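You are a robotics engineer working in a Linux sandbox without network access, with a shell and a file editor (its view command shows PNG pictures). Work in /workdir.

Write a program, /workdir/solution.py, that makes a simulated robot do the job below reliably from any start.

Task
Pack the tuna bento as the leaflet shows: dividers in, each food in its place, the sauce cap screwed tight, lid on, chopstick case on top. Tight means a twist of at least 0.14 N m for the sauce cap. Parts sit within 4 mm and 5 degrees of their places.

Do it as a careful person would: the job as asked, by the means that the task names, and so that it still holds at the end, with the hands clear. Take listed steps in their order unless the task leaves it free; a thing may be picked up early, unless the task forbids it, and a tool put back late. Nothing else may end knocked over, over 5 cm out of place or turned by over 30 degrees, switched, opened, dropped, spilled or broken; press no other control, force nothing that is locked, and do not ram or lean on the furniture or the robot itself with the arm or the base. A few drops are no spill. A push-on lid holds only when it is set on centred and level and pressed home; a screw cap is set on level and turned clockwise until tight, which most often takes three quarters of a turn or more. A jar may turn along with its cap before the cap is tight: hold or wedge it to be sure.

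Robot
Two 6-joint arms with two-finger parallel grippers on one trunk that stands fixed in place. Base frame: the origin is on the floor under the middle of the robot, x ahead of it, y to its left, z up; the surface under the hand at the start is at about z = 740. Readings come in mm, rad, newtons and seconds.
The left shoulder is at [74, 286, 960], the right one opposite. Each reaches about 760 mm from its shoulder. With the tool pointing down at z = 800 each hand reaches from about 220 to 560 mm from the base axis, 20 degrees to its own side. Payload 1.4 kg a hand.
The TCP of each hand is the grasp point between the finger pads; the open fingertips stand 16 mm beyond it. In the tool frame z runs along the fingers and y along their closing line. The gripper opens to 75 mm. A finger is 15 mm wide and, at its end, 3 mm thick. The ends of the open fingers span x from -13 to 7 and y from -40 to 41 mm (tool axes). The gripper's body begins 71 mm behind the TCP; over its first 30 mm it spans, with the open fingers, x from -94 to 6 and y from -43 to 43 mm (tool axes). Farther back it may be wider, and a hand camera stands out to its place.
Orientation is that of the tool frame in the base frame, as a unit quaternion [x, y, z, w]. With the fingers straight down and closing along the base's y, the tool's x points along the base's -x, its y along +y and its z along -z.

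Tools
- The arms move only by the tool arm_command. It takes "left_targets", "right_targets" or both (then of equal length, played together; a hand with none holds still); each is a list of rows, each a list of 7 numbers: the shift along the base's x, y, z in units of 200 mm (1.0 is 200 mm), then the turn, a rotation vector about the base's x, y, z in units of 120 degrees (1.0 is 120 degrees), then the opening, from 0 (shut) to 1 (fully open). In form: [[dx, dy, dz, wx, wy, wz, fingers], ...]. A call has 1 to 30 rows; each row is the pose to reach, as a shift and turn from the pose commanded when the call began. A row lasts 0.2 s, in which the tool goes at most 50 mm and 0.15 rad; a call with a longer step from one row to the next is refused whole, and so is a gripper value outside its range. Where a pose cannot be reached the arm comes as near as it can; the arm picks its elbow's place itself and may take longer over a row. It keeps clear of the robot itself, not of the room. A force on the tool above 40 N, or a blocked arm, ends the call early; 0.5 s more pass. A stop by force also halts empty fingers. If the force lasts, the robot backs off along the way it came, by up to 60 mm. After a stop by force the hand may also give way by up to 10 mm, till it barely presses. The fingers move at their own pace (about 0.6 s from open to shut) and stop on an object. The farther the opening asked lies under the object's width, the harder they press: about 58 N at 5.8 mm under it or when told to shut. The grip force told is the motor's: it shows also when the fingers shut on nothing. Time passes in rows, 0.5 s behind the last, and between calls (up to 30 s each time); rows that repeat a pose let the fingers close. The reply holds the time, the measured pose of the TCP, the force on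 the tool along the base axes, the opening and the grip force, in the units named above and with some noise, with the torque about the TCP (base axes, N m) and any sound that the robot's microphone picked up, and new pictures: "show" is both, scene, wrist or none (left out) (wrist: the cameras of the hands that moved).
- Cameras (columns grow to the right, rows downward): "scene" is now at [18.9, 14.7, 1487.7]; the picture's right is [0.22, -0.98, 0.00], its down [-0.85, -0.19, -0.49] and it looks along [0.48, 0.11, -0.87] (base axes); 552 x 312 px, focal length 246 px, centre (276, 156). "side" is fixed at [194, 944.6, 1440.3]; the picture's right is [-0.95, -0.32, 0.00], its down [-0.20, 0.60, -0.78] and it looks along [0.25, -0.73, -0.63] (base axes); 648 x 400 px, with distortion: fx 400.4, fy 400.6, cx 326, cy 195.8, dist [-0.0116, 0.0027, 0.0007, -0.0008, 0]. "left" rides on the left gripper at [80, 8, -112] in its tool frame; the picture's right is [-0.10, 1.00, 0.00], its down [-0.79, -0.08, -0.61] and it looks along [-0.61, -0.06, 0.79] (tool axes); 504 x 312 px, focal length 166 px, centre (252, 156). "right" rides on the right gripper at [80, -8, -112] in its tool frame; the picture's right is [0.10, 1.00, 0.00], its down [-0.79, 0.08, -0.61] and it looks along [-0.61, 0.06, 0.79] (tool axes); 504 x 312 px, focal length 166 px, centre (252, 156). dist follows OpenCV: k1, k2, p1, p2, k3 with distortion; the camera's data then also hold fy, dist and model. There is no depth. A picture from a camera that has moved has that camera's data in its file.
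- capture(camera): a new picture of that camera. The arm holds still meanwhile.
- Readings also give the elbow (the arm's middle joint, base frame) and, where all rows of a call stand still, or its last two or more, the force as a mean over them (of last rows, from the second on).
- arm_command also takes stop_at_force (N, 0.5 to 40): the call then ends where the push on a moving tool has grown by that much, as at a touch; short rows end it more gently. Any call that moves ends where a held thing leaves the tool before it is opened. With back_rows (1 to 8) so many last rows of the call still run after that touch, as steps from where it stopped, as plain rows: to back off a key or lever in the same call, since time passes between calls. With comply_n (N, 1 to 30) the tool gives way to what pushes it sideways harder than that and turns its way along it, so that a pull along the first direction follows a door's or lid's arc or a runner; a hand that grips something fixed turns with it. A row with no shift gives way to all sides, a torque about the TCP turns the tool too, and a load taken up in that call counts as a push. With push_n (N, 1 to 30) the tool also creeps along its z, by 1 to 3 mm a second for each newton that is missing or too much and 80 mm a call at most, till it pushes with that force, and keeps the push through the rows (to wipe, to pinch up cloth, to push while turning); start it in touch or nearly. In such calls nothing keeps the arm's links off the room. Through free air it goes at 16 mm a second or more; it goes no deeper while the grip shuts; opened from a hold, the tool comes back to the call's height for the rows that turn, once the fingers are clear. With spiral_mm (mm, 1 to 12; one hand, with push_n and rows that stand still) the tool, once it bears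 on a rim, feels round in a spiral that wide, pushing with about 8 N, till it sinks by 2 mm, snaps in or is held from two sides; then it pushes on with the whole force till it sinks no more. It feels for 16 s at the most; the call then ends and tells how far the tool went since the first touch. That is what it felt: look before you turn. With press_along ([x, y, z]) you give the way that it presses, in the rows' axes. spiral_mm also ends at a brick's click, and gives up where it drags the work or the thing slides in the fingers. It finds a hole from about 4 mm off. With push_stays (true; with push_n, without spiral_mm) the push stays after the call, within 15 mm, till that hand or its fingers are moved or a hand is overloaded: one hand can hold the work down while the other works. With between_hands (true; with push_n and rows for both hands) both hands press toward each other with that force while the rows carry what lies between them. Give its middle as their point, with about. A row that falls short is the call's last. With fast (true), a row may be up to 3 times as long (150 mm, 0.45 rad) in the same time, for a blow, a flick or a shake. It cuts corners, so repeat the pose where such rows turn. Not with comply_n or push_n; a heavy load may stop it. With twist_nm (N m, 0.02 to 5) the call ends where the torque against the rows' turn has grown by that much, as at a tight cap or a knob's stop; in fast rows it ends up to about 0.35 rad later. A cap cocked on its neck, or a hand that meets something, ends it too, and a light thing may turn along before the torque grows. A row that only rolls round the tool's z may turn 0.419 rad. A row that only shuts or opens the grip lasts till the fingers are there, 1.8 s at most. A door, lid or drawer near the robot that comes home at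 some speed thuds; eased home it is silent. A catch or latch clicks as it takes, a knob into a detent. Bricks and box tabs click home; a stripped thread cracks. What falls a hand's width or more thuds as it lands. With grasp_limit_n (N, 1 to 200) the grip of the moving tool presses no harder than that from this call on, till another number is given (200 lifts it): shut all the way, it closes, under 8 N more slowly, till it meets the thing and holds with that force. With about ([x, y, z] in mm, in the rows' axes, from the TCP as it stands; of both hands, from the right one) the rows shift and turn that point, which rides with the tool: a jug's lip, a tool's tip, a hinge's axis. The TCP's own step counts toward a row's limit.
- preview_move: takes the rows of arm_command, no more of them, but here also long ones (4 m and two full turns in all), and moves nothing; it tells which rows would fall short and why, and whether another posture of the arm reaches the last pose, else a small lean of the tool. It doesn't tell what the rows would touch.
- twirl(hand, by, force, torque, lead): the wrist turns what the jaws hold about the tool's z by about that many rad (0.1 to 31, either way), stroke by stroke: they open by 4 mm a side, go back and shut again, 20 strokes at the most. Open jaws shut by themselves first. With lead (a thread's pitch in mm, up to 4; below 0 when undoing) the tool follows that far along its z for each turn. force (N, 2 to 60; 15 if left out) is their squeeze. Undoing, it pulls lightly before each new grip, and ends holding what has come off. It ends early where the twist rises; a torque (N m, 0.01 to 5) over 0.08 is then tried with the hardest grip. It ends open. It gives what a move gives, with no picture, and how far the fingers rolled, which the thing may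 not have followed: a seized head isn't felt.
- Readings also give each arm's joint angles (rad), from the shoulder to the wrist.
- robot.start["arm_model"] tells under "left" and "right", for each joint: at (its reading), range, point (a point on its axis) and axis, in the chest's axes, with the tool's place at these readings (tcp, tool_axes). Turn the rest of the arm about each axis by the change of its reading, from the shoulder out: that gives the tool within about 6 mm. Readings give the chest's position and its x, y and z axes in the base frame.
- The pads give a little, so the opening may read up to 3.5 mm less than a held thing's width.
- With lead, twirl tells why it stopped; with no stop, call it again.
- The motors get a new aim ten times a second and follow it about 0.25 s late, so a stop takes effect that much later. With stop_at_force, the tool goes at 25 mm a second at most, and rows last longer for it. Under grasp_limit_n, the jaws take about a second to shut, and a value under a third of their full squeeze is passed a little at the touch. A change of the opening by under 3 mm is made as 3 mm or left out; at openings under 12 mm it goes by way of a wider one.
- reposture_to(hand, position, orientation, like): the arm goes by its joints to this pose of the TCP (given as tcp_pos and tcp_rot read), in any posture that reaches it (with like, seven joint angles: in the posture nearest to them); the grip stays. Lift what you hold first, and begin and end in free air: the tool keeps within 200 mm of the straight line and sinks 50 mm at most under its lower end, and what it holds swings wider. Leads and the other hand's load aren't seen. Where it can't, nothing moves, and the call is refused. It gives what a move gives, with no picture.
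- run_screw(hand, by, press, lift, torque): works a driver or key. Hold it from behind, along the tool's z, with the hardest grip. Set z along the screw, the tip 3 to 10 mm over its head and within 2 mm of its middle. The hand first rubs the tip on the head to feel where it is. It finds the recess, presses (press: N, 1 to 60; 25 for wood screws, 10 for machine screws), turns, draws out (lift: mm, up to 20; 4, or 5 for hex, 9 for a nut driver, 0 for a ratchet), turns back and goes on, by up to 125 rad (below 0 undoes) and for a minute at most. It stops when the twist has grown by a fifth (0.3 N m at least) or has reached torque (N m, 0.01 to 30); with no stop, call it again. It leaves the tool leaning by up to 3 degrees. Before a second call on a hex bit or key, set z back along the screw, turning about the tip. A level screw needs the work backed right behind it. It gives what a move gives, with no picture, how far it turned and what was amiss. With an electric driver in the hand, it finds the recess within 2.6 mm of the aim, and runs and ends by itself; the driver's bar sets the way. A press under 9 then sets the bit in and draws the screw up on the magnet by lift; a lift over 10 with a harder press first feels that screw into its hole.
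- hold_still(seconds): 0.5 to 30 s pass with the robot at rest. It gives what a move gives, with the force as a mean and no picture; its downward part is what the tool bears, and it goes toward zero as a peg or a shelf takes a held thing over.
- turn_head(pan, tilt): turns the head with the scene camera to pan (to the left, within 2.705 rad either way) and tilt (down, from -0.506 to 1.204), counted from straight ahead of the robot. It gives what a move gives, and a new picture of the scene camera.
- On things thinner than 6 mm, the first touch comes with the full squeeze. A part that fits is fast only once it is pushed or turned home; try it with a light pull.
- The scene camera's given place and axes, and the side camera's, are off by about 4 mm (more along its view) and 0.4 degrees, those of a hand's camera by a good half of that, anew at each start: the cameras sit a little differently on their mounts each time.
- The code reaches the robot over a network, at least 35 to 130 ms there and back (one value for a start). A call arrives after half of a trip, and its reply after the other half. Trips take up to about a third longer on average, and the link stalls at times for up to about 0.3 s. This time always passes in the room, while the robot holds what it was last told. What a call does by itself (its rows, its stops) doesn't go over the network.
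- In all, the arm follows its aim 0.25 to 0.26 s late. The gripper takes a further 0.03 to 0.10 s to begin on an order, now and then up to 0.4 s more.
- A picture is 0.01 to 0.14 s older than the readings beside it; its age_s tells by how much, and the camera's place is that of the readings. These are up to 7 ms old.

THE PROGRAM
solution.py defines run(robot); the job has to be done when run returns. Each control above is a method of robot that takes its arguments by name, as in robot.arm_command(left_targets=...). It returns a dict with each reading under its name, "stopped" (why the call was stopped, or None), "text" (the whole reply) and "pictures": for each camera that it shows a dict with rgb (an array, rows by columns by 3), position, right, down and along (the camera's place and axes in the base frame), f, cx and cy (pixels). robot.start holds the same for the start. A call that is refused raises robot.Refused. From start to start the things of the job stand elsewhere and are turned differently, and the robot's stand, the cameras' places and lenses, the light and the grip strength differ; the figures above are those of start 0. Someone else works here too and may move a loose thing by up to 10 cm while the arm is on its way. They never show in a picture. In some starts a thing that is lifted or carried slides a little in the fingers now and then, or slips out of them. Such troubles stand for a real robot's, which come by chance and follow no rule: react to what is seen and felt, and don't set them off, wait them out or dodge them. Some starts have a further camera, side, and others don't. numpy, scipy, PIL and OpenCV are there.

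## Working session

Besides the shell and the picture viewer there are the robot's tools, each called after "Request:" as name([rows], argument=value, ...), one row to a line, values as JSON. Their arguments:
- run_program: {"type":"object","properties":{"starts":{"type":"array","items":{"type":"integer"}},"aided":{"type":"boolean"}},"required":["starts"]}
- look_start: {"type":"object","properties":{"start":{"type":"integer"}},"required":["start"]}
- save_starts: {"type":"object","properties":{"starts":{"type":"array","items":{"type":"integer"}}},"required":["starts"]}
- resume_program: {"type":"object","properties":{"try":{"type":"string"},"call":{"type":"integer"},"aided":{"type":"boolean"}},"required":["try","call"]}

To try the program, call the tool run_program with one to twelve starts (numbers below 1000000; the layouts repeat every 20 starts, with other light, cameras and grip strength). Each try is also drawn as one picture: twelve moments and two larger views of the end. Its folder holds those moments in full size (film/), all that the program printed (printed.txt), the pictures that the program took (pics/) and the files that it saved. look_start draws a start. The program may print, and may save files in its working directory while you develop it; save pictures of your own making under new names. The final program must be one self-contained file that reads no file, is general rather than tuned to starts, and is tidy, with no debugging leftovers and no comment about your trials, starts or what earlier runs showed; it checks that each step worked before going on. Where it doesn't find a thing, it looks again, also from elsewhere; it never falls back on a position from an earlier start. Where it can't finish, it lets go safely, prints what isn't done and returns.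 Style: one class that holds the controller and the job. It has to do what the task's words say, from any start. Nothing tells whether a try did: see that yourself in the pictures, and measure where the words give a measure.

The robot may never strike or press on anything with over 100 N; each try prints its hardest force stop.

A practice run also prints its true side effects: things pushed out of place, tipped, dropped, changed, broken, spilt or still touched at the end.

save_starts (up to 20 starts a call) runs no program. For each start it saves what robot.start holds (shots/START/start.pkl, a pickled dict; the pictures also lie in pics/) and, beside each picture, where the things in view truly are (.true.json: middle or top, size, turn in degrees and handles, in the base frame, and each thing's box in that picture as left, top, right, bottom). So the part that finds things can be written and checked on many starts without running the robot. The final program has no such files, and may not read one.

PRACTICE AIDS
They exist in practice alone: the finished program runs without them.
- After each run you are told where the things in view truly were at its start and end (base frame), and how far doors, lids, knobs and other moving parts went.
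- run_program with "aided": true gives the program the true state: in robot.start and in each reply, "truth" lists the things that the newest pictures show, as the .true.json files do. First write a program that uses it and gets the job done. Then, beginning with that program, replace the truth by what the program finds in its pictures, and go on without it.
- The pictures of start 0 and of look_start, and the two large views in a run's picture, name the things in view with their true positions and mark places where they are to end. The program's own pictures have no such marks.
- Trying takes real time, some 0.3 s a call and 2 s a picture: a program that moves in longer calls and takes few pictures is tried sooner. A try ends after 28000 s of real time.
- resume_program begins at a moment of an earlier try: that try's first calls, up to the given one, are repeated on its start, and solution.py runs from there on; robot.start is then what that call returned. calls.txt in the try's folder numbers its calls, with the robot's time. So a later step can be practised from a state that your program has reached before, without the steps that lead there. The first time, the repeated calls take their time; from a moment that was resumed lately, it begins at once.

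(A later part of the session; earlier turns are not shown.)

```bash
cd /workdir; ./lg.sh 051_486 box 90 | grep -v FAILED | cut -c1-200; grep -n "def beyond_board" -A14 src/*.py; grep -n "def box_costs" -A22 src/*.py; grep -n "def box_level" -A8 src/*.py; grep -n "BOARD" src/00_head.py; grep -n "self.board" src/*.py
```

```text
--- 051_486
[56] ===== box
[63] look for rice ball [694.2 30.6 754.5] 30 from 56 0.59 tilt 0
[70] look for rice ball [ 664.5 -309.3 760.6] 30 from 63 0.54 tilt 14
[74] look for roll [ 297.2 -264.6 756. ] 30 from 70 0.62 tilt 90
[78] look for pot [378.7 -72.6 764.6] 30 from 74 0.47 tilt 0
[78] PICK lid left [621.7 500.8 759.3] tilt 0 tool tilt 30 askew 0 open 53/33 cost 0.6/2.5 -> [443.7 713.5 751. ] yaw 87 tilt 0
[87] grasp miss [ 0.4 -0.2 0.4 0.3 -0.2 0.1] width 35.0 force 29.2
[104] PICK case left [509.2 312.1 758.9] tilt 0 tool tilt 0 askew 0 open 42/22 cost 0.0/1.5 -> [364.5 326.9 759. ] yaw 87 tilt 0
[117] grasp miss [ 2.7 0.2 0.9 0.3 0.8 -0.1] width 21.4 force 22.4
[128] PICK box left [569.8 121.8 777.4] tilt 0 tool tilt 0 askew 0 open 25/5 cost 0.0/0.0 -> [488.8 410.9 777.5] yaw 102 tilt 0
[140] grasp miss [-0.1 0.7 -1.3 -0.4 -0.5 0.1] width 4.8 force 58.2
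[146] FORCED DROP box left [394.1, 403.8, 836.7] [([461.0, 418.0, 784.0], -75.0, 5)]
[146] arm_command {'stopped': 'forced drop'}
box: the box slipped out of the fingers
[146] setback 1
[153] look for box [494.5 411.6 777.5] 140 from 146 0.44 tilt 6
[153] ===== dividers
[153] PICK long divider left [442.5 128.5 767.1] tilt 0 tool tilt 0 askew 0 open 25/5 cost 0.0/0.1 -> [478.1 407.2 783.5] yaw 103 tilt 6
[162] grasp miss [ 1.2 -0.6 -0.7 0.2 0.3 0.3] width 4.3 force 58.4
[183] height 22.8 [-0.1 -0.6 22.6 -0.2 -0.1 -0.1] [4.1 1.1 0.6]
[185] height 7.2 [ 0.1 -0.6 7.1 -0.2 -0.1 -0.1] [0.9 0.2 2.2]
[187] height 0.2 [ 0.1 -0.7 0. -0.3 -0.1 -0. ] [ 3.3 0.1 10.7]
[189] height 0.8 [ 0.3 -0.5 0.6 -0.2 -0.1 -0. ] [-1.7 -0.9 -2.8]
[189] release [ 0.3 -0.5 0.6 -0.2 -0.1 -0. ] width 4.3 true [0. 0. 0.] yaw 0 tilt 4
[191] PICK short divider left [365.8 132.7 766.7] tilt 0 tool tilt 16 askew 0 open 25/5 cost 0.3/0.5 -> [487. 368.1 783.4] yaw -168 tilt 4
[203] grasp miss [-1.2 2.5 -0.1 -0.7 -0.1 0.3] width 4.1 force 57.9
[214] height 20.1 [-0. 0.3 19.9 0. -0.1 0. ] [ 0.7 -0. 2.4]
[216] height 7.5 [ 0.2 0.3 7.4 0. 0.1 -0. ] [0.8 0.2 2.2]
[218] height 0.7 [0.4 0.3 0.5 0.1 0.2 0. ] [-0.2 -0.2 10.9]
[220] height 0.9 [ 1.2 0.4 0.8 0.1 0.1 -0. ] [-1.6 -0.3 -3.3]
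[220] release [ 1.2 0.4 0.8 0.1 0.1 -0. ] width 4.1 true [0. 0. 0.] yaw 0 tilt 5
[222] PICK short divider left [404.3 130.7 766.9] tilt 0 tool tilt 16 askew 0 open 25/5 cost 0.3/0.5 -> [469.5 446. 783.8] yaw -168 tilt 5
[237] grasp miss [-0.2 1.6 0.6 -0.6 -0.1 0.1] width 4.1 force 57.5
[251] height 21.4 [ 0.3 -0.1 21.3 0.1 0.1 0. ] [0.6 0.2 2. ]
[253] height 6.4 [ 0.5 -0.4 6.4 -0. -0. 0.1] [0.3 0.1 2.2]
[255] height 1.0 [ 1.5 -0.9 0.8 -0.1 0.1 0.1] [ 2.5 0.2 11.8]
[257] height 2.0 [ 1.1 -0.6 1.8 -0.2 0.1 0.1] [-2.2 -0.8 -2.8]
[257] release [ 1.1 -0.6 1.8 -0.2 0.1 0.1] width 4.1 true [ 0. -1. 2.] yaw 0 tilt 5
[259] ===== fan
[261] ===== tuna
[261] PICK tuna right [497.1 -66.7 758.1] tilt 0 tool tilt 0 askew 0 open 42/22 cost 0.4/2.4 -> [ 348.7 -133.9 758. ] yaw 90 tilt 0
[273] grasp miss [-0.5 0. 0.2 -0.3 0.3 0.4] width 20.9 force 5.2
[282] PICK tuna left [ 351.4 -134.8 758. ] tilt 0 tool tilt 25 askew 0 open 64/44 cost 0.9/4.0 -> [513.5 439.2 771.1] yaw -78 tilt 5
[297] grasp miss [ 0.5 -0.7 0.4 0.2 -0.4 0.3] width 42.7 force 4.1
[299] FORCED DROP tuna left [364.2, -103.0, 826.4] [([364.0, -128.0, 758.0], -87.0, 0), ([614.0, -195.0, 758.0], 66.0, 0), ([546.0, -171.0, 758.0], -4.0, 0)]
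[299] arm_command {'stopped': 'forced drop'}
placing the tuna: the tuna slipped out of the fingers
[299] setback 1
[307] look for tuna [ 355.4 -134.2 758. ] 30 from 301 0.54 tilt 0
[307] PICK tuna left [ 354.6 -137.5 757.8] tilt 0 tool tilt 25 askew 0 open 64/44 cost 1.0/4.1 -> [513.4 439.1 770.9] yaw -78 tilt 5
[319] grasp miss [-0.4 -0.1 -2. 0.4 -0.1 -0.1] width 43.2 force 2.8
placing the tuna: the tuna does not get down to its place
[343] setback 2
[344] PICK tuna left [446.8 125.6 758. ] tilt 0 tool tilt 0 askew 0 open 64/44 cost 0.1/1.3 -> [514.3 438.8 770.8] yaw 102 tilt 5
[354] grasp miss [-1.2 1.1 -0.9 -0.3 -0.6 0.2] width 42.0 force 6.4
[389] release [ 0.3 0.4 2.8 0.4 -0.3 0.1] width 42.2 true [ 1. -2. -0.] yaw 0 tilt 5
src/27_find.py:13:    def beyond_board(self, points):
src/27_find.py-14-        """How far these points lie outside the board's edge."""
src/27_find.py-15-        local = (points[..., :2] - self.board[:2, 3]) @ self.board[:2, :2]
src/27_find.py-16-        return (abs(local) - BOARD_HALF[:2]).max(-1)
src/27_find.py-17-
src/27_find.py-18-    def outward(self, point):
src/27_find.py-19-        return unit(self.beyond_board(point + np.eye(3)) - self.beyond_board(point))
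src/27_find.py-20-
src/27_find.py-21-    def resting(self, thing, pose, height):
src/27_find.py-22-        """The ways in which the thing may rest at about this place and turn: poses, each with its covariance."""
src/27_find.py-23-        sideways, yaw = 4 + thing.shape.half.max() / 30, min(0.2, 5 / thing.shape.half.max())
src/27_find.py-24-        at = lambda level: shift(z=level + height - pose[2, 3]) @ pose
src/27_find.py-25-        flat = lambda level, up, tilt: (at(level), self.spread(thing, pose, sideways, up, tilt, yaw))
src/27_find.py-26-        if self.board is None:
src/27_find.py-27-            return [flat(BOARD_Z, 3, 0.025)]
src/35_hands.py:164:    def box_costs(self, poses):
src/35_hands.py-165-        """How hard it would be for the left hand to fill a box at these poses."""
src/35_hands.py-166-        u, v, heading = np.array([(u, v, heading) for v in (-43, 43) for u, heading in (
src/35_hands.py-167-            (-99, 0), (-63, np.pi), (63, 0), (99, np.pi))]).T
src/35_hands.py-168-        tools = poses[:, None, None] @ shift(u, v) @ turn(2, heading) @ turn(1, np.array([[0], [0.2], [-0.2]])) @ FLIP
src/35_hands.py-169-        costs = self.awkwardness('left', tools) + [[0], [0.5], [0.5]]
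src/35_hands.py-170-        across = poses[:, None, None] @ shift([-40, 40], 0, 13) @ turn(2, np.array([[1], [-1]]) * np.pi / 2) @ FLIP
src/35_hands.py-171-        costs = np.c_[costs.min(1), self.awkwardness('left', across).min(1)].clip(0, 8)
src/35_hands.py-172-        return 2 * costs.mean(1) + costs.max(1)
src/35_hands.py-173-
src/35_hands.py-174-    # ------------------------------------------------------------ taking and setting down
src/35_hands.py-175-
src/35_hands.py-176-    def confirm(self, view, thing):
src/35_hands.py-177-        """Observes the thing, allowing for a small shift if it isn't where it was."""
src/35_hands.py-178-        if self.observe(view, thing):
src/35_hands.py-179-            return True
src/35_hands.py-180-        before, size = self.cov.copy(), thing.shape.half.max()
src/35_hands.py-181-        if thing.holder in SIDE:
src/35_hands.py-182-            self.cov[np.ix_(thing.rows, thing.rows)] += 25 * self.arms[thing.holder].sliding
src/35_hands.py-183-        else:
src/35_hands.py-184-            flat = thing.shape.small or self.beyond_board(carry(self.where(thing), corner_points(thing.shape, 60))).max() < 0
src/35_hands.py-185-            self.loosen(thing, 5, *(0, 0) if flat else (2, 2 / size), 4 / size)
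src/35_hands.py-186-        if self.observe(view, thing):
src/27_find.py:9:    def box_level(self):
src/27_find.py-10-        """The height at which things rest within the box's outline: on its floor, or on its lid."""
src/27_find.py-11-        return BOARD_Z + 27.5 + (FLOOR_Z if self.box.shape.lined else LID_Z - 1)
src/27_find.py-12-
src/27_find.py-13-    def beyond_board(self, points):
src/27_find.py-14-        """How far these points lie outside the board's edge."""
src/27_find.py-15-        local = (points[..., :2] - self.board[:2, 3]) @ self.board[:2, :2]
src/27_find.py-16-        return (abs(local) - BOARD_HALF[:2]).max(-1)
src/27_find.py-17-
17:TABLE_Z, BOARD_Z = 740.0, 750.0
18:BOARD_HALF = np.array([161.4, 441, 5])
src/20_class.py:28:        self.gains, self.fixtures, self.floors, self.board, self.leaflet = {}, [], [], None, None
src/25_track.py:13:        board = shift(470, 80, BOARD_Z - 5) if self.board is None else self.board
src/27_find.py:15:        local = (points[..., :2] - self.board[:2, 3]) @ self.board[:2, :2]
src/27_find.py:26:        if self.board is None:
src/27_find.py:202:        x, y = self.board[:2, 3]
src/35_hands.py:5:        self.board = rack @ shift(57.6, 0, -22)
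src/35_hands.py:6:        self.floors = [(self.board, BOARD_HALF, 0), (shift(0, 0, TABLE_Z - 50), np.array([2e3, 2e3, 50]), 0)]
src/35_hands.py:104:        spots = carry(self.board, np.c_[tuple(grid(np.arange(-138, 139, 12), np.arange(-410, 411, 12), [5]))])
src/35_hands.py:132:        return self.board @ shift(x, y, 5 + thing.shape.half[2]) @ turn(2, yaw)
src/35_hands.py:144:        local, beyond = carry(inv(self.board), corners), self.beyond_board(corners).max(1)
```

View /workdir/runs/051_start486/film.png

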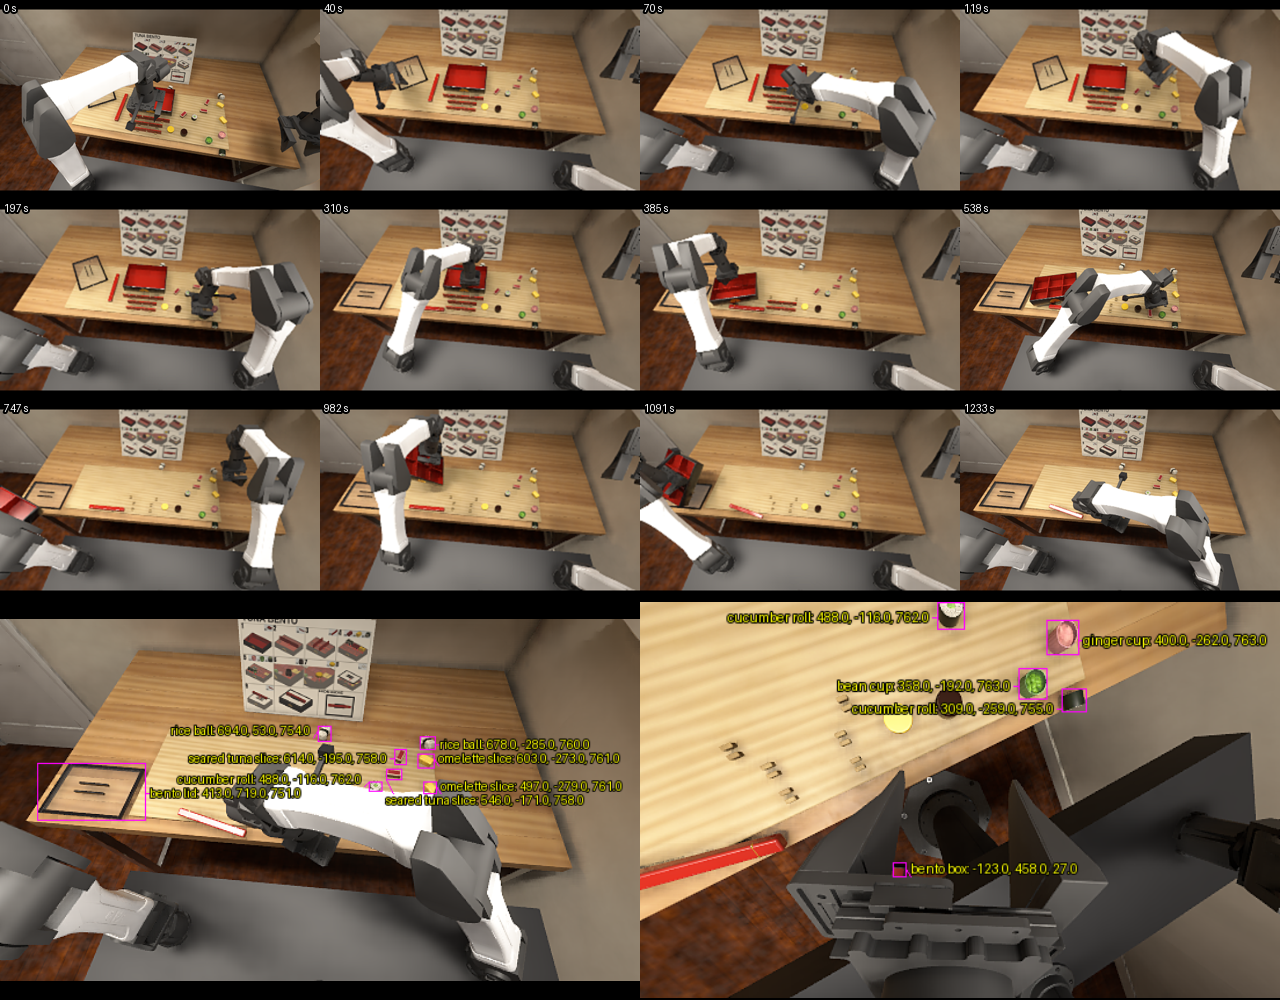

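```bash
cd /workdir; cat src/35_hands.py
```

```text
    def set_room(self, rack):
        """The board, the table, the leaflet and the wall, by the pose of the long divider's place in the rack."""
        rack = shift(*rack[:2, 3], BOARD_Z + 17) @ turn(2, yaw_of(rack))
        self.board = rack @ shift(57.6, 0, -22)
        self.floors = [(self.board, BOARD_HALF, 0), (shift(0, 0, TABLE_Z - 50), np.array([2e3, 2e3, 50]), 0)]
        self.fixtures = [(rack @ shift(x, y, -12), np.array([8.0, 7, 5]), 0)
                         for x, span in ((0, 70), (-38, 49), (-76, 49)) for y in (-span, span)]
        self.leaflet = (rack @ shift(278, 50, -27) @ turn(1, 28 * DEG) @ shift(10, 0, 165), np.array([10.0, 285, 140]), 0)
        self.fixtures += [self.leaflet, (rack @ shift(0, -800, 0), np.array([900.0, 100, 900]), 0),
                          (shift(0, 0, 700), np.array([165.0, 480, 195]), 0)]
        self.fixtures += [(shift(x, y, 900), np.array([radius, radius, height]), radius)
                          for x, y, radius, height in ((60, 300, 75.0, 140), (60, -300, 75.0, 140), (0, 0, 60.0, 700))]

    # ------------------------------------------------------------ choosing grips and spots

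    def crowding(self, tools, widths, thing):
        """How hard it is for the open hand to get to these poses round the thing, and the best openings for it."""
        slack, balls = np.array([[1.5], [4], [7], [10]]), hand_points(0)
        openings = np.minimum(widths + 2 * slack + np.zeros(len(tools)), 75)
        ways = backed(tools, np.array([0, 8, 20, 36])[:, None, None])
        gaps = (distances(carry(ways, opened(balls, openings)), self.solids([thing])) - balls[:, 3]).min(0)
        costs = 0.3 * (5 - gaps.min(-1)).clip(0) + 0.4 * (2.5 - gaps.min(-1)).clip(0) + 0.12 * (15 - gaps[..., -len(BODY_POINTS):].min(-1)).clip(0)
        costs = np.where(np.minimum.accumulate(gaps.min(-1)) > 0.5, costs + 0.08 * (10 - slack), np.inf)[1:]
        return costs.min(0), openings[1 + costs.argmin(0), np.arange(len(tools))]

    def rough_draws(self, hand, thing, anchors, figures):
        """Seeks grips that come at the thing askew, for where it lies at the end of the arm's reach."""
        low = np.array([-0.85, -0.42, -0.55, -1, 0] if thing.shape.small else [-0.7, 0, -0.26, 0, 0])
        high = np.array([1.25, 0.42, 0.55, 1, 1] if thing.shape.small else [0.9, 0, 0.26, 0, 0])
        rows, draws = self.rng.integers(len(anchors), size=4000), self.rng.uniform(low, high, (4000, 5))
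        pose, balls, solids = self.where(thing), hand_points(0, 30), self.solids([thing])
        for step in (0.15, 0.1, 0.06, 0.04, 0.025, 0.015, 0.01):
            poses, _, costs = grip_poses(anchors[rows], figures[rows], draws)
            tools = pose @ poses
            q = self.rough_joints(hand, tools)
            short = norm((forward(hand, inverse(hand, tools)) - tools)[:, :3, 3], axis=1)
            points = carry(tools, opened(balls, figures[rows, 0] + 14))
            gap, margin = (distances(points, solids) - balls[:, 3]).min(1), joint_margin(q)
            costs += 0.5 * short + stretch(q) + 4 * (0.3 - margin).clip(0) + 50 * (0.12 - margin).clip(0)
            costs += 0.4 * (5 - gap).clip(0) + (2.5 - gap).clip(0)
            best = np.argsort(costs)[:100]
            rows, draws = np.tile(rows[best], 15), np.tile(draws[best], (15, 1))
            draws[100:] = (draws[100:] + step * (high - low) * self.rng.standard_normal((1400, 5))).clip(low, high)
        return rows[:300], draws[:300]

    def grips(self, hand, thing, rough):
        """The grips that this hand can take on the thing, about in the order of their cost."""
        if thing.holder in SIDE:
            if thing.holder == hand:
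                yield SimpleNamespace(held=inv(thing.pose), width=self.arms[hand].width, least=0, cost=0)
            return
        pose = self.where(thing)
        anchors, figures = handles(thing.kind, pose)
        rows, pitch = grid(np.arange(len(anchors)), PITCHES)
        draws = np.c_[pitch, np.zeros((len(rows), 4))]
        if rough:
            rows, draws = map(np.concatenate, zip((rows, draws), self.rough_draws(hand, thing, anchors, figures)))
        poses, held, least = grip_poses(anchors[rows], figures[rows], draws)
        least += self.awkwardness(hand, pose @ poses) + 2.5 * thing.ambiguous * (figures[rows, 0] > 40)
        least[np.isinf(self.awkwardness(hand, backed(pose @ poses, HOVER)))] = np.inf
        for failed in thing.shunned:
            least += 1.5 * (norm(untwist(inv(failed) @ pose @ poses) / [20, 20, 20, 0.5, 0.5, 0.5], axis=1) < 1)
        order = np.argsort(least)[:np.isfinite(least).sum()]
        for first in range(0, len(order), 50):
            some = order[first:first + 50]
            costs, openings = self.crowding(pose @ poses[some], figures[rows[some], 0] + 14 * abs(draws[some, 1]), thing)
            for k, cost, opening in zip(some, costs, openings):
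                if np.isfinite(cost):
                    yield SimpleNamespace(pose=poses[k], held=held[k], width=figures[rows[k], 0], opening=opening,
                                          least=least[k], cost=least[k] + cost)

    def plan(self, hand, thing, goals, rough=False, bound=np.inf):
        """The cheapest way to take the thing and set it down at one of the poses that goals(grip) offers."""
        best, worst = None, 50 if thing.holder == hand and not thing.shape.small else np.inf
        for grip in islice(self.grips(hand, thing, rough), 600):
            if grip.least >= bound:
                break
            poses, costs = goals(grip)
            tools = poses @ grip.held
            costs = costs + grip.cost + self.awkwardness(hand, tools)
            some = np.argsort(costs)[:min(8, (costs < bound).sum())]
            if len(some):
                costs = (costs[some] + self.crowding(tools[some], grip.width, thing)[0].clip(0, worst)
                         + 0.3 * self.awkwardness(hand, shift(z=HOVER) @ tools[some]))
                if costs.min() < bound:
                    bound = costs.min()
                    best = SimpleNamespace(hand=hand, grip=grip, goal=poses[some[costs.argmin()]], cost=bound)
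        return best

    def seats(self, thing):
        """The goals that put the thing in its place in the box.  The cap also has to be turned there."""
        poses = self.where(self.box) @ thing.place @ turn(2, np.arange(0, 2 * np.pi, thing.shape.period or np.pi / 12))
        free, rate = (0.11, 35) if thing.kind in CAPPED else (0.3 if thing.shape.period else 0.15, 8)

        def goals(grip):
            cramped = thing is self.cap and max(14 - (self.awkwardness('left', poses @ grip.held) < 1).sum(), 0)
            return poses, rate * max(tilt_of(grip.held @ FLIP) - free, 0) + 0.45 * cramped

        return goals

    def stands(self, thing, up):
        """The goals that stand a small thing on the board for the left hand, with this axis of it upward."""
        spots = carry(self.board, np.c_[tuple(grid(np.arange(-138, 139, 12), np.arange(-410, 411, 12), [5]))])
        room = distances(spots + [0, 0, 6], self.solids([thing], floor=False))
        costs = (norm(spots[:, :2] - [60, 300], axis=1) - 400).clip(0) / 60 + (48 - room).clip(0) / 8
        costs += (55 - distances(spots, [(self.where(self.box), self.box.shape.half + 20, 0)])).clip(0) / 10
        costs = np.where(room > 32, costs, np.inf)
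        if thing.holder != 'left':
            costs += (norm(spots[:, :2] - [60, -300], axis=1) - 440).clip(0) / 80
        chosen = []
        while len(chosen) < 14 and np.isfinite(costs.min()):
            chosen.append(np.r_[spots[costs.argmin()], costs.min()])
            costs[norm(spots - chosen[-1][:3], axis=1) < 35] = np.inf
        x, y, z, costs = np.reshape(chosen, (-1, 4)).T[..., None]
        heading, incline, pitch = grid(np.arange(18) * np.pi / 9, [0, -0.3, 0.3][:3 if thing.ambiguous else 1], PITCHES)
        tools, corners = turn(2, heading) @ turn(0, incline) @ turn(1, pitch) @ FLIP, corner_points(thing.shape)

        def goals(grip):
            turns = tools @ inv(grip.held)
            turns[:, :3, 3] = 0
            lean = np.arccos((turns[:, 2, :3] @ up).clip(-1, 1))
            some = lean < np.where(incline, 0.15, 0.42)
            poses = shift(x, y, z - carry(turns[some], corners)[..., 2].min(1)) @ turns[some]
            return poses.reshape(-1, 4, 4), (costs + (6 * lean + abs(incline))[some]).ravel()

        return goals

    def flat_poses(self, thing, ys):
        """Poses in which a large thing lies level with the board, about the left arm."""
        x, y, yaw = grid(np.arange(-175, 171, 15), ys, np.arange(12) * np.pi / 12)
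        return self.board @ shift(x, y, 5 + thing.shape.half[2]) @ turn(2, yaw)

    def footprint(self, thing, poses):
        x, y, z = thing.shape.half
        return carry(poses, np.c_[tuple(grid(np.linspace(-x, x, 13), np.linspace(-y, y, int(y / 10) + 2), [7 - z]))])

    def sidings(self, thing, taken, gone=()):
        """Poses in which the lid or the case lies safely out of the way, and their costs.  taken holds further
        things with the poses that they are to have; those that are gone don't count where they are now."""
        poses = self.flat_poses(thing, np.arange(-150, 640, 15))
        far = norm(poses[:, :2, 3] - [60, 300], axis=1)
        corners = carry(poses, corner_points(thing.shape, 999))
        local, beyond = carry(inv(self.board), corners), self.beyond_board(corners).max(1)
        on_table = (local[..., 1].min(1) > BOARD_HALF[1] + 8) & (local[..., 1].max(1) < 730)
        on_board = (beyond < -4) | (self.beyond_board(poses[:, :3, 3]) < -45)
        costs = (far - 450).clip(0) / 60 + 0.7 * (on_board & (beyond > 0))
        poses[on_table, 2, 3] += TABLE_Z - BOARD_Z
        keep = (on_table & (local[..., 0].min(1) > -178) | on_board) & (far < 620)
        solids = self.solids([thing, *gone], floor=False) + [(pose, other.shape.half, 0) for other, pose in taken]
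        room = distances(self.footprint(thing, poses[keep]), solids).min(1)
        return poses[keep][room > 12], (costs[keep] + (30 - room).clip(0) / 12)[room > 12]

    def clearing(self, berth, things):
        """What it costs to get these things out of the way of a box at this pose, and where they would go."""
        cost, taken = 0, [(self.box, berth)]
        for k, thing in enumerate(things):
            poses, costs = self.sidings(thing, taken, things[:k])
            if not len(poses):
                return np.inf, taken
            cost, taken = cost + costs.min(), taken + [(thing, poses[costs.argmin()])]
        return cost, taken

    def box_costs(self, poses):
        """How hard it would be for the left hand to fill a box at these poses."""
        u, v, heading = np.array([(u, v, heading) for v in (-43, 43) for u, heading in (
            (-99, 0), (-63, np.pi), (63, 0), (99, np.pi))]).T
        tools = poses[:, None, None] @ shift(u, v) @ turn(2, heading) @ turn(1, np.array([[0], [0.2], [-0.2]])) @ FLIP
        costs = self.awkwardness('left', tools) + [[0], [0.5], [0.5]]
        across = poses[:, None, None] @ shift([-40, 40], 0, 13) @ turn(2, np.array([[1], [-1]]) * np.pi / 2) @ FLIP
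        costs = np.c_[costs.min(1), self.awkwardness('left', across).min(1)].clip(0, 8)
        return 2 * costs.mean(1) + costs.max(1)

    # ------------------------------------------------------------ taking and setting down

    def confirm(self, view, thing):
        """Observes the thing, allowing for a small shift if it isn't where it was."""
        if self.observe(view, thing):
            return True
        before, size = self.cov.copy(), thing.shape.half.max()
        if thing.holder in SIDE:
            self.cov[np.ix_(thing.rows, thing.rows)] += 25 * self.arms[thing.holder].sliding
        else:
            flat = thing.shape.small or self.beyond_board(carry(self.where(thing), corner_points(thing.shape, 60))).max() < 0
            self.loosen(thing, 5, *(0, 0) if flat else (2, 2 / size), 4 / size)
        if self.observe(view, thing):
            return True
        self.cov = before
        return False

    def mistrust(self, thing):
        """Something is amiss at this thing: it is to be looked at anew, and so is what may have got next to it."""
        for other in self.known():
            near = norm((self.where(other) - self.where(thing))[:3, 3]) < 150
            other.doubtful = other.doubtful or other is thing or near and other.shape.small and other.holder is None

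    def obscure(self, thing, hand):
        """A red divider doesn't show against the box's red lining, and the fingers hide too much of a food that they hold."""
        if thing.kind.endswith('divider'):
            return self.in_box(carry(self.where(thing), corner_points(thing.shape, 60))).any()
        return thing.holder == hand and thing.shape.small and thing.kind not in CAPPED

    def look(self, hand, needed=(), others=()):
        """Takes a picture in which the needed things have to be seen; the others are observed if they show."""
        view = self.picture(hand)
        for thing in others:
            if self.obscure(thing, hand):
                continue
            if thing.holder == hand or self.shown(view, thing) > 0.4:
                self.confirm(view, thing)
        for thing in needed:
            if not self.confirm(view, thing):
                thing.doubtful = True
                raise RuntimeError(f'the {thing.kind} is not where it was')
        return view

    def look_round(self, view, point, without):
        """Checks on the small things near this point."""
        for thing in self.known(without):
            loose = thing.holder not in SIDE and (not thing.seated or thing is self.pot)
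            if thing.shape.small and loose and norm(self.where(thing)[:2, 3] - point[:2]) < 85:
                if self.shown(view, thing) > 0.85 and not self.confirm(view, thing) and thing.holder is None:
                    thing.doubtful = True

    def aim(self, hand, target, watch, tolerance=FINE, looks=3):
        """Brings the tool to target(), looking anew at the watched things after each move."""
        self.look(hand, others=watch)
        for _ in range(looks):
            if abs(self.miss(hand, target()) / tolerance).max() < 1.2:
                break
            self.settle(hand, target(), tolerance)
            self.look(hand, others=watch)

    def reach(self, hand, tool, opening=None):
        self.use(hand)
        if not self.travel(hand, self.joints_for(hand, tool), opening):
            raise RuntimeError(f'the {hand} hand finds no free way')

    def approach(self, hand, tool, speed=50):
        if not self.slide(hand, tool, speed):
            raise RuntimeError(f'the {hand} hand was stopped on its way')

    def withdraw(self, hand, distance=HOVER):
        if not self.slide(hand, backed(self.tool(hand), distance)):
            self.slide(hand, backed(self.tool(hand), distance / 2) @ shift(z=-distance / 2))

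    def fingers(self, hand, opening, **options):
        arm = self.arms[hand]
        if arm.command is None:
            self.regain_command(hand)
        self.play(hand, [arm.command] * 3, opening, **options)
        return arm.width

    def grasp(self, hand, thing, grip):
        """Closes on the thing; its pose is from now on kept in the tool's frame."""
        arm, askew = self.arms[hand], abs(untwist(inv(grip.pose) @ grip.held)[3:])
        width = self.fingers(hand, 0, grasp_limit_n=SQUEEZE.get(thing.kind, SOFT_SQUEEZE))
        give = 5 if thing.kind in SQUEEZE else 9
        if not max(grip.width - give, 0.8) < width < grip.width + 3.5 + 25 * askew.sum():
            self.fingers(hand, grip.opening)
            self.mistrust(thing)
            raise RuntimeError(f'the fingers did not close on the {thing.kind} as they should')
        slip = untwist(inv(self.tool(hand)) @ self.where(thing) @ grip.pose) * [1, 0, 1, 0, 1, 0]
        pose = twist(slip) @ inv(grip.held)
        lever = np.eye(6)
        lever[:3, 3:] = np.cross(pose[:3, 3], np.eye(3))
        lever = np.kron(np.eye(2), pose[:3, :3].T) @ lever
        size = max(thing.shape.half.max(), 25)
        wobble = np.array([0.5 / size + 0.005, 1.2 / size, 0.3 / size]) + 0.7 * askew
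        cov, arm.sliding = (lever @ np.diag(np.square(spreads)) @ lever.T
                            for spreads in ([0.8, 0.4, 0.9, *wobble], [0.4, 0.1, 1.0, 0.002, 0.9 / size, 0.002]))
        for each in (cov, arm.sliding) * (not thing.shape.period):
            each[5], each[:, 5] = 0, 0
        self.assume(thing, self.tool(hand) @ pose, cov, hand)
        arm.hold = max(0.55 * grip.width if grip.width > 10 else 0, 0.7)
        if thing.kind == 'rice ball' and askew.sum() >= 0.1:
            thing.ambiguous = True
        if thing.ambiguous and grip.width < 40:
            self.gauge(thing, grip, askew.sum() < 0.1)
        thing.tumbled = thing.doubtful = thing.seated = False
        thing.shunned, thing.misses = [], 0

    def gauge(self, thing, grip, straight_on):
        """A thing that looks the same on its side is then narrower between the pads.  One that is held by its
        corners is wider; it is taken to be rolled a little, so that it gets set down off that edge."""
        arm, roll = self.arms[thing.holder], np.eye(4)
        width = arm.width + 0.25 * arm.squeeze
        if width > 2 * thing.shape.half[0] + 2:
            roll = turn(1, 0.3)
        elif straight_on:
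            thing.ambiguous = False
            roll = turn(1, np.pi / 2 * ((width < NARROW[thing.kind]) != (grip.width < NARROW[thing.kind])))
        axes, cov = np.kron(np.eye(2), roll[:3, :3]), self.cov[np.ix_(thing.rows, thing.rows)]
        self.assume(thing, self.where(thing) @ roll, axes.T @ cov @ axes, thing.holder)
        arm.sliding = axes.T @ arm.sliding @ axes

    def find_end(self, hand, divider):
        """Looks straight down on a divider's end, which tells where it is along its length."""
        eye = (inv(self.where(divider)) @ self.tool(hand) @ CAMERA_MOUNT[hand])[0, 3]
        way = self.where(divider)[:3, 0] * (np.sign(eye) * (divider.shape.half[0] + 8) - eye)
        self.slide(hand, shift(*way) @ self.tool(hand))
        view = self.look(hand, [divider])
        off = lengthwise(view, divider.shape, inv(self.camera(view)) @ self.where(divider))
        if abs(off) > 2:
            divider.pose = divider.pose @ shift(off)
            self.cov[divider.rows[0], divider.rows[0]] += 6

    def take(self, thing, way):
        """Comes down on the thing and closes the fingers on it."""
        hand, grip = way.hand, way.grip
        at = lambda up: backed(self.where(thing) @ grip.pose, up)
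        by_box = thing is not self.box and distances(at(0)[:3, 3], [(self.where(self.box), self.box.shape.half, 0)]) < 59
        watch = [self.box] * bool(by_box) + [thing]
        self.reach(hand, at(HOVER), grip.opening)
        fresh, self.examined = self.examined is thing, None
        view = self.look(hand, [thing] * (not fresh), watch if fresh else watch[:-1])
        self.look_round(view, self.where(thing)[:3, 3], [thing])
        if thing in self.dividers and not fallen(thing.kind, self.where(thing)):
            self.find_end(hand, thing)
        if np.isinf(self.crowding(at(0)[None], grip.width, thing)[0] + self.awkwardness(hand, at(0))):
            raise RuntimeError(f'the {thing.kind} has to be taken another way')
        thing.shunned.append(at(0))
        top = carry(self.where(thing), corner_points(thing.shape))[:, 2].max()
        near = min(top + 7 - (at(0) @ [0, 0, 16, 1])[2], HOVER - 10)
        self.approach(hand, at(near))
        self.aim(hand, lambda: at(near), watch, FINE * max(1, (grip.opening - grip.width) / 9))
        self.approach(hand, at(0), 40)
        self.aim(hand, lambda: at(0), watch, FINE * 1.3, 1)
        if norm(self.miss(hand, at(0))[:3]) > 6:
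            self.mistrust(thing)
            raise RuntimeError(f'the fingers do not get round the {thing.kind}')
        thing.origin = self.where(thing)
        self.grasp(hand, thing, grip)

    def pick(self, thing, way):
        if thing.holder != way.hand:
            self.take(thing, way)
            self.withdraw(way.hand, HOVER + 25 * (thing is self.box))
            self.arms[way.hand].lifted = self.tool(way.hand)
            if not self.obscure(thing, way.hand):
                self.look_at_load(way.hand)

    def look_at_load(self, hand, needed=()):
        """Things may slide in the fingers on the way: sees anew how the held one lies."""
        thing = self.held(hand)
        self.cov[np.ix_(thing.rows, thing.rows)] += self.arms[hand].sliding
        return self.look(hand, needed, [thing])

    def over(self, hand, goal, holder, up):
        """The tool's pose that holds its load this far over a goal, given in the holder's frame."""
        return self.frame(holder) @ shift(z=up) @ goal @ inv(self.held(hand).pose)

    def release(self, hand, goal, holder, sideways):
        """Lets go of the load, which is taken to come to rest level at about the goal, and draws back."""
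        thing, arm = self.held(hand), self.arms[hand]
        cost, opening = self.crowding(self.tool(hand)[None] @ shift(z=-2), arm.width, thing)
        goal, size = self.frame(holder) @ goal, thing.shape.half.max()
        level, height = levelled(thing.shape, goal)
        pose = shift(*self.where(thing)[:2, 3], carry(goal, corner_points(thing.shape))[:, 2].min() + height)
        pose = pose @ turn(2, yaw_of(self.where(thing) @ inv(goal))) @ shift(*-level[:3, 3]) @ level
        self.assume(thing, pose, self.spread(thing, pose, sideways, 0.5, min(0.6 / size, 0.01), sideways / size), holder)
        if holder == 'box':
            self.loosen(self.box, 0.5, 0, 0, 0.004)
        self.fingers(hand, opening[0] if np.isfinite(cost[0]) else arm.width + 7)
        self.withdraw(hand)

    def set_down(self, hand, goal):
        """Sets the load down on the board or the table."""
        thing = self.held(hand)
        self.reach(hand, self.over(hand, goal, None, HOVER + 25 * (thing is self.box)))
        self.take_bearings(self.look_at_load(hand))
        if thing is self.box:
            goal = shift(*0.7 * (goal - self.where(thing))[:2, 3]) @ goal
        self.approach(hand, self.over(hand, goal, None, 8))
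        if thing is not self.box:
            self.settle(hand, self.over(hand, goal, None, 8), FINE * [3, 3, 1.3, 3, 3, 3])
        self.approach(hand, self.over(hand, goal, None, -3 * (thing is self.box)), 25)
        self.leave(hand, goal)

    def leave(self, hand, goal):
        """Lets go of the load on the board or the table, and sees that it stays there."""
        thing = self.held(hand)
        self.release(hand, goal, None, 4)
        if not thing.shape.small:
            pose = self.where(thing)
            self.assume(thing, *self.resting(thing, pose, levelled(thing.shape, pose)[1])[0])
        thing.doubtful = thing.tumbled = not self.confirm(self.picture(hand), thing)
```

```bash
cd /workdir; cat src/30_plan.py; cat src/20_class.py
```

```text
    # ------------------------------------------------------------ keeping clear

    def solids(self, without=(), floor=True, room=True):
        solids = self.fixtures + self.floors * floor if room else []
        for thing in self.known(without):
            if thing.holder not in SIDE and not (thing.holder == 'box' and self.box in without):
                pose, shape = self.where(thing), thing.shape
                corner = 0 if shape.period else shape.half[0]
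                solids += [(pose @ shift(*middle), half, corner) for middle, half in [*shape.boxes, *shape.panes]]
        return solids

    def clearance(self, tools, balls, without=(), floor=True):
        return (distances(carry(tools, balls[:, :3]), self.solids(without, floor)) - balls[:, 3]).min(-1)

    def held(self, hand):
        return next((thing for thing in self.things if thing.holder == hand), None)

    def bulk(self, hand, opening):
        """Balls for the hand with what it holds."""
        thing, balls = self.held(hand), hand_points(opening, 8)
        if thing is None:
            balls = np.r_[balls, hand_points(opening / 3, 12)[:-len(BODY_POINTS)]]
        else:
            load = carry(thing.pose, corner_points(thing.shape))
            balls = np.r_[balls, np.c_[load, np.full(len(load), 12 * (thing is self.box))]]
        return balls

    def rough_joints(self, hand, tools):
        errors = self.arms[hand].errors
        return inverse(hand, tools) - errors[:6] - errors[6:12] * [0, 10, 5, 1, 0, 0]

    def awkwardness(self, hand, tools):
        """How near these poses are to the ends of the arm's reach; infinite beyond them."""
        q = self.rough_joints(hand, tools)
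        margin = joint_margin(q)
        return np.where(margin > 0.07, (0.3 - margin).clip(0) * 4 + stretch(q), np.inf)

    def route(self, hand, goal, balls, margin):
        """Joint angles to pass on the way to these, so that the hand keeps clear; None if there are none."""
        arm = self.arms[hand]
        ends = np.array([arm.goal, goal])
        tools = true_tool(hand, ends, 0, arm.errors)
        room = np.minimum(self.clearance(tools, balls), margin)
        inward = unit([60, 300 * SIDE[hand]] - tools[:, :2, 3])
        ways = [ends]
        for rise, pull in sorted(zip(*grid([0, 20, 45, 75, 110, 160, 220], [0, 40, 100, 170])), key=sum):
            raised = shift(*(pull * inward).T, tools[:, 2, 3].max() + rise - tools[:, 2, 3]) @ tools
            above = np.clip(self.joints_for(hand, raised), JOINT_LOW + 0.05, JOINT_HIGH - 0.05)
            ways.append(np.r_[ends[:1], above, ends[1:]])
        for way in ways:
            path = np.vstack([np.linspace(a, b, int((abs(b - a) * JOINT_LEVER).sum() / 15) + 2)
                              for a, b in zip(way, way[1:])])
            gone = np.r_[0, np.cumsum(norm(np.diff(path, axis=0) * JOINT_LEVER, axis=1))]
            needed = np.minimum(np.minimum(room[0] + 0.15 * gone, room[1] + 0.15 * (gone[-1] - gone)), margin) - 2
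            if (self.clearance(true_tool(hand, path, 0, arm.errors), balls) > needed).all():
                return way[1:]
        return None

    def travel(self, hand, goal, opening=None):
        """Takes the arm to these joint angles through free air."""
        arm = self.arms[hand]
        for _ in range(3):
            if arm.command is None:
                self.regain_command(hand)
            width = arm.width if self.held(hand) else max(arm.width, opening or 0)
            way = self.route(hand, goal, self.bulk(hand, width), arm.margin)
            if way is None:
                return False
            pace, opening = (0.6, None) if self.held(hand) else (1.0, opening)
            if self.follow(hand, self.sweep(hand, way, pace), opening):
                return True
        return False

    def slide(self, hand, tool, speed=60, rest=2, **options):
        """Moves the tool straight to this pose, at about so many mm a second."""
        arm = self.arms[hand]
        if arm.command is None:
            self.regain_command(hand)
        path = self.joints_for(hand, straight(true_tool(hand, arm.goal, arm.slack, arm.errors), tool, speed / 5))
        if joint_margin(path[-1]) < -0.01:
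            return None
        return self.follow(hand, np.clip(path, JOINT_LOW, JOINT_HIGH), rest=rest, **options)

    def park(self, hand):
        if abs(self.arms[hand].q - PARKED[hand]).max() > 0.1:
            self.travel(hand, PARKED[hand], 75)

    def use(self, hand):
        """Gets the other arm out of this one's way, unless it is handing a divider over."""
        for other in SIDE:
            if other != hand and not (other == 'right' and self.held(other) in self.dividers):
                self.park(other)

    # ------------------------------------------------------------ choosing views

    def outlooks(self, hand, points, heights, count=9000):
        """Random poses in reach near these points, and which points each one's camera sees beside the fingers."""
        draw = lambda low, high: self.rng.uniform(low, high, count)
        x, y, _ = points[self.rng.integers(len(points), size=count)].T
        reach = heights[1] - BOARD_Z
        tools = (shift(x + draw(-reach - 60, reach / 2), y + draw(-reach - 60, reach + 60), draw(*heights))
                 @ turn(2, draw(-np.pi, np.pi)) @ turn(0, draw(-0.4, 0.4)) @ turn(1, draw(-0.7, 0.5)) @ FLIP)
        tools = tools[self.awkwardness(hand, tools) < 1]
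        return tools, in_sight(hand, tools, points)

    def calibrate(self, hand, count=7):
        """Learns the arm's errors from views of the box's rim in postures that differ much.

        If the views disagree, an early one has misled the filter, and it begins anew.
        """
        self.use(hand)
        arm, visited, misses, start = self.arms[hand], [self.arms[hand].q], 0, self.snapshot()
        for _ in range(4 * count):
            if misses > 1 and len(visited) < 6:
                self.restore(*start)
                visited, misses, arm.margin = visited[:1], 0, 45
            rim = carry(self.box.pose, corner_points(self.box.shape, 60))
            tools, shows = self.outlooks(hand, rim[rim[:, 2] > self.box.pose[2, 3]], (850, 1000), 14000)
            best = np.argsort(-shows.mean(1), kind='stable')[:150]
            best = best[self.clearance(tools[best], self.bulk(hand, 75)) > arm.margin]
            share = shows[best].mean(1)
            q = self.joints_for(hand, tools[best[share >= min(0.75, 0.9 * share.max(initial=0))]])
            novelty = norm((q[:, None] - np.array(visited)) * [2, 1.5, 1.5, 2, 2, 0.6], axis=2).min(1)
            goal = q[np.argmax(novelty - 0.2 * abs(q - arm.q).max(1))]
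            if self.travel(hand, goal, 75):
                view = self.picture(hand)
                misses += 1
                if self.observe(view, self.box):
                    visited, misses = visited + [goal], misses - 1
                    arm.margin = max(15, 45 - 8 * (len(visited) - 1))
                    steep = unit((self.camera(view) - self.dividers[0].pose)[:3, 3])[2] > 0.6
                    if len(visited) > 4 and steep and self.shown(view, self.dividers[0]) > 0.7:
                        self.observe(view, self.dividers[0])
            if len(visited) > count:
                return
        raise RuntimeError(f'the {hand} hand does not see the box where it is expected')

# ---------------------------------------------------------------- the controller and the job

KINDS = (['box', 'lid', 'case', 'long divider'] + ['short divider'] * 2 + ['tuna'] * 3 + ['omelette'] * 2
         + ['rice ball'] * 2 + ['ginger cup', 'bean cup'] + ['roll'] * 2 + ['pot', 'cap'])
PARKED = {'left': np.array([1.25, -0.15, 1.5, 1.4, 0, 0]), 'right': np.array([-0.15, -0.4, 1.3, 1.4, 0, 0])}
JOINT_LEVER = np.array([400, 450, 450, 250, 180, 120])
# How far a joint may jump as it breaks loose, backward and forward.
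JOINT_JOLT = np.array([[2, 9, 5, 4, 2.5, 2.5], [2, 5, 5, 4, 2.5, 2.5]]) / 1e3
JOINT_CHOICES = np.c_[tuple(grid(*[[0, 1]] * 6))][1:]


class BentoPacker:
    def __init__(self, robot):
        self.robot = robot
        self.rng = np.random.default_rng(0)
        self.arms = {hand: SimpleNamespace(q=None, goal=None, command=None, slack=np.zeros(6), errors=ERROR_MEAN.copy(),
                                           width=75.0, squeeze=0, opening=75.0, margin=45, hold=0, sliding=None, lifted=None,
                                           gaps=[], pace=1.0, rows=np.arange(36) + 36 * k)
                     for k, hand in enumerate(SIDE)}
        self.things = [SimpleNamespace(number=k, kind=kind, shape=SHAPES[kind], pose=None, holder=None, origin=None,
                                       place=None, seated=False, doubtful=False, tumbled=False, ambiguous=False,
                                       ignored=False, heading=np.zeros(3), shunned=[], tries=0, misses=0,
                                       rows=np.arange(6) + 72 + 6 * k)
                       for k, kind in enumerate(KINDS)]
        self.box, self.lid, self.case, *self.dividers = self.things[:6]
        self.pot, self.cap = self.things[-2:]
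        self.cov = np.diag(np.r_[ERROR_SPREAD, ERROR_SPREAD, np.zeros(6 * len(KINDS))]**2)
        self.gains, self.fixtures, self.floors, self.board, self.leaflet = {}, [], [], None, None
        self.front, self.examined, self.packed, self.box_cost = np.eye(4), None, [], np.inf
        self.capping = self.tight = False
        self.take_readings(robot.start)

    # ------------------------------------------------------------ moving the arms

    def take_readings(self, reply):
        for hand, arm in self.arms.items():
            angles, side = reply[hand + '_joint angles'], SIDE[hand]
            tool = forward(hand, [-side * angles[0], angles[1], angles[3], angles[4],
                                  side * (angles[5] - np.pi / 2), side * angles[6]])
            tool[:3, 3] = reply[hand + '_tcp_pos']
            self.joints_moved(arm, inverse(hand, tool))
            arm.width, arm.squeeze = reply[hand + '_width'], reply[hand + '_grip_force']
        return reply

    def joints_moved(self, arm, q):
        """Follows the joints' play; the wandering part of the errors is forgotten with the way covered."""
        if arm.q is not None:
            moved = np.sign(q - arm.q) * np.maximum(abs(q - arm.q) - 0.0015, 0)
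            arm.slack = np.clip(arm.slack + moved / 0.003, -1, 1)
            kept, rows = np.exp(-norm(moved) / 0.6 - 0.2 * np.minimum(abs(moved) / 0.01, 1)), arm.rows[WANDER]
            arm.errors[WANDER] *= kept
            self.cov[rows] *= kept[:, None]
            self.cov[:, rows] *= kept
            self.cov[rows, rows] += (1 - kept**2) * ERROR_SPREAD[WANDER]**2
        arm.q = q
        if arm.command is None:
            arm.goal = q

    def tool(self, hand):
        arm = self.arms[hand]
        return true_tool(hand, arm.q, arm.slack, arm.errors)

    def joints_for(self, hand, tools):
        """The readings at which the tool truly has these poses, coming from where the arm is."""
        arm, q = self.arms[hand], inverse(hand, tools)
        for _ in range(3):
            slack = np.clip(arm.slack + (q - arm.q) / 0.006, -1, 1)
            q = inverse(hand, forward(hand, q) @ inv(true_tool(hand, q, slack, arm.errors)) @ tools)
        return q

    def regain_command(self, hand):
        """Rows count from the commanded pose, which is unknown at the start and after a stop: set it anew."""
        arm = self.arms[hand]
        q = np.clip(arm.q, JOINT_LOW, JOINT_HIGH)
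        tool = forward(hand, q - JOINT_SINK)
        arm.command, arm.goal = q, q
        try:
            self.take_readings(self.robot.reposture_to(hand=hand, position=tool[:3, 3].tolist(),
                                                       orientation=Rotation.from_matrix(tool[:3, :3]).as_quat().tolist()))
        except self.robot.Refused:
            arm.command = arm.q + JOINT_SINK

    def play(self, hand, commands, opening=None, **options):
        """Runs the arm through these joint commands; returns the last reply, or None if it was stopped."""
        arm = self.arms[hand]
        if arm.command is None:
            self.regain_command(hand)
        arm.opening = arm.opening if opening is None else float(np.clip(opening, 0, 75))
        dense = [arm.command]
        for q in commands:
            step = untwist(inv(forward(hand, dense[-1])) @ forward(hand, q))
            count = int(max(norm(step[:3]) / 44, norm(step[3:]) / 0.135, abs(q - dense[-1]).max() / 0.15)) + 1
            dense += list(np.linspace(dense[-1], q, count + 1)[1:])
        for first in range(1, len(dense), 30):
            start, tools = (forward(hand, q - JOINT_SINK) for q in (arm.command, dense[first:first + 30]))
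            rows = np.c_[(tools - start)[:, :3, 3] / 200, untwist(tools @ inv(start))[:, 3:] / (120 * DEG),
                         np.full(len(tools), arm.opening / 75)]
            reply = self.take_readings(self.robot.arm_command(**{hand + '_targets': rows.tolist()}, **options))
            arm.command = dense[first + len(tools) - 1]
            if reply['stopped'] or 'push_n' in options or any('out of reach' in key for key in reply):
                for each in self.arms.values():
                    each.command, each.goal = None, each.q
                reply = None
                break
        self.check_hold(hand)
        return reply

    def check_hold(self, hand):
        arm, thing = self.arms[hand], self.held(hand)
        if thing is not None and arm.width < arm.hold:
            pose = self.where(thing)
            self.assume(thing, shift(z=BOARD_Z + thing.shape.half[2] - pose[2, 3]) @ pose, np.eye(6))
            thing.doubtful = thing.tumbled = True
            raise RuntimeError(f'the {thing.kind} slipped out of the fingers')

    def follow(self, hand, path, opening=None, rest=2, **options):
        """Follows a path of readings, each joint led by as much as friction holds it back."""
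        arm = self.arms[hand]
        if arm.command is None:
            self.regain_command(hand)
        path = np.vstack([arm.goal, path])
        lag = friction_lag(hand, path)
        lead, commands = np.clip((arm.command - arm.goal) / lag[0], -1, 1), []
        for k in range(1, len(path)):
            lead = np.clip(lead + (path[k] - path[k - 1]) / 0.004, -1, 1)
            commands.append(path[k] + lead * lag[k])
        arm.goal = path[-1]
        return self.play(hand, commands + commands[-1:] * rest, opening, **options)

    def sweep(self, hand, way, pace):
        """A path by the joints through these angles, which slows down towards each of them."""
        path = [self.arms[hand].goal]
        for goal in way:
            start = path[-1]
            step = untwist(inv(forward(hand, start)) @ forward(hand, goal))
            count = max(norm(step[:3]) / 34, norm(step[3:]) / 0.11, abs(goal - start).max() / 0.11) / pace
            if count > 0.05:
                share = np.r_[np.linspace(0, 1 - 0.4 / max(count, 1), int(count) + 2)[1:], 1]
                path += list(start + share[:, None] * (goal - start))
        return path[1:] + path[-1:]

    def miss(self, hand, target):
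        return untwist(inv(self.tool(hand)) @ target)

    def settle(self, hand, target, tolerance, tries=6):
        """Works the tool up to this pose against the joints' friction, moving as few joints as will do.
        An outstretched arm swings past its aim, and is then given smaller steps."""
        arm, tolerance = self.arms[hand], np.array(tolerance)
        for _ in range(tries):
            miss = self.miss(hand, target) / tolerance
            if arm.command is None or abs(miss).max() < 1:
                break
            slopes = (untwist(inv(forward(hand, arm.q)) @ forward(hand, arm.q + 1e-5 * np.eye(6))) / tolerance).T * 1e5
            some = slopes * JOINT_CHOICES[:, None]
            ways = np.linalg.solve(np.swapaxes(some, 1, 2) @ some + 400 * np.eye(6), (miss @ some)[..., None])[..., 0]
            jolt = (JOINT_CHOICES * (norm(slopes, axis=0) * JOINT_JOLT[(ways > 0) * 1, np.arange(6)])**2).sum(1)
            way = arm.pace * ways[np.argmin(((ways @ slopes.T - miss)**2).sum(1) + 0.4 * jolt)]
            sign, lag = np.sign(way), friction_lag(hand, arm.q) * (0.7 + 0.3 * arm.pace)
            lead = np.clip(sign * (arm.command - arm.q) + np.maximum(0.002, 0.6 * abs(way)),
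                           lag + arm.errors[12:18] * (1 - sign * arm.slack) + abs(way), 1.4 * lag + 0.012 + abs(way))
            self.play(hand, [np.where(sign, arm.q + sign * lead, arm.command)] * 3)
            before, after = (miss * tolerance)[:3], self.miss(hand, target)[:3]
            swung = norm(before) > 3.5 and after @ before < -0.6 * before @ before
            arm.pace = np.clip(arm.pace * (0.45 if swung else 1.25), 0.2, 1)
        self.relax(hand)

    def relax(self, hand):
        """Takes the strain off joints that stick far behind their command, lest they jump later."""
        arm = self.arms[hand]
        lag = friction_lag(hand, arm.q)
        if arm.command is not None and (abs(arm.command - arm.q) > 1.15 * lag).any():
            self.play(hand, [np.clip(arm.command, arm.q - 0.7 * lag, arm.q + 0.7 * lag)])
        arm.goal = arm.q
```

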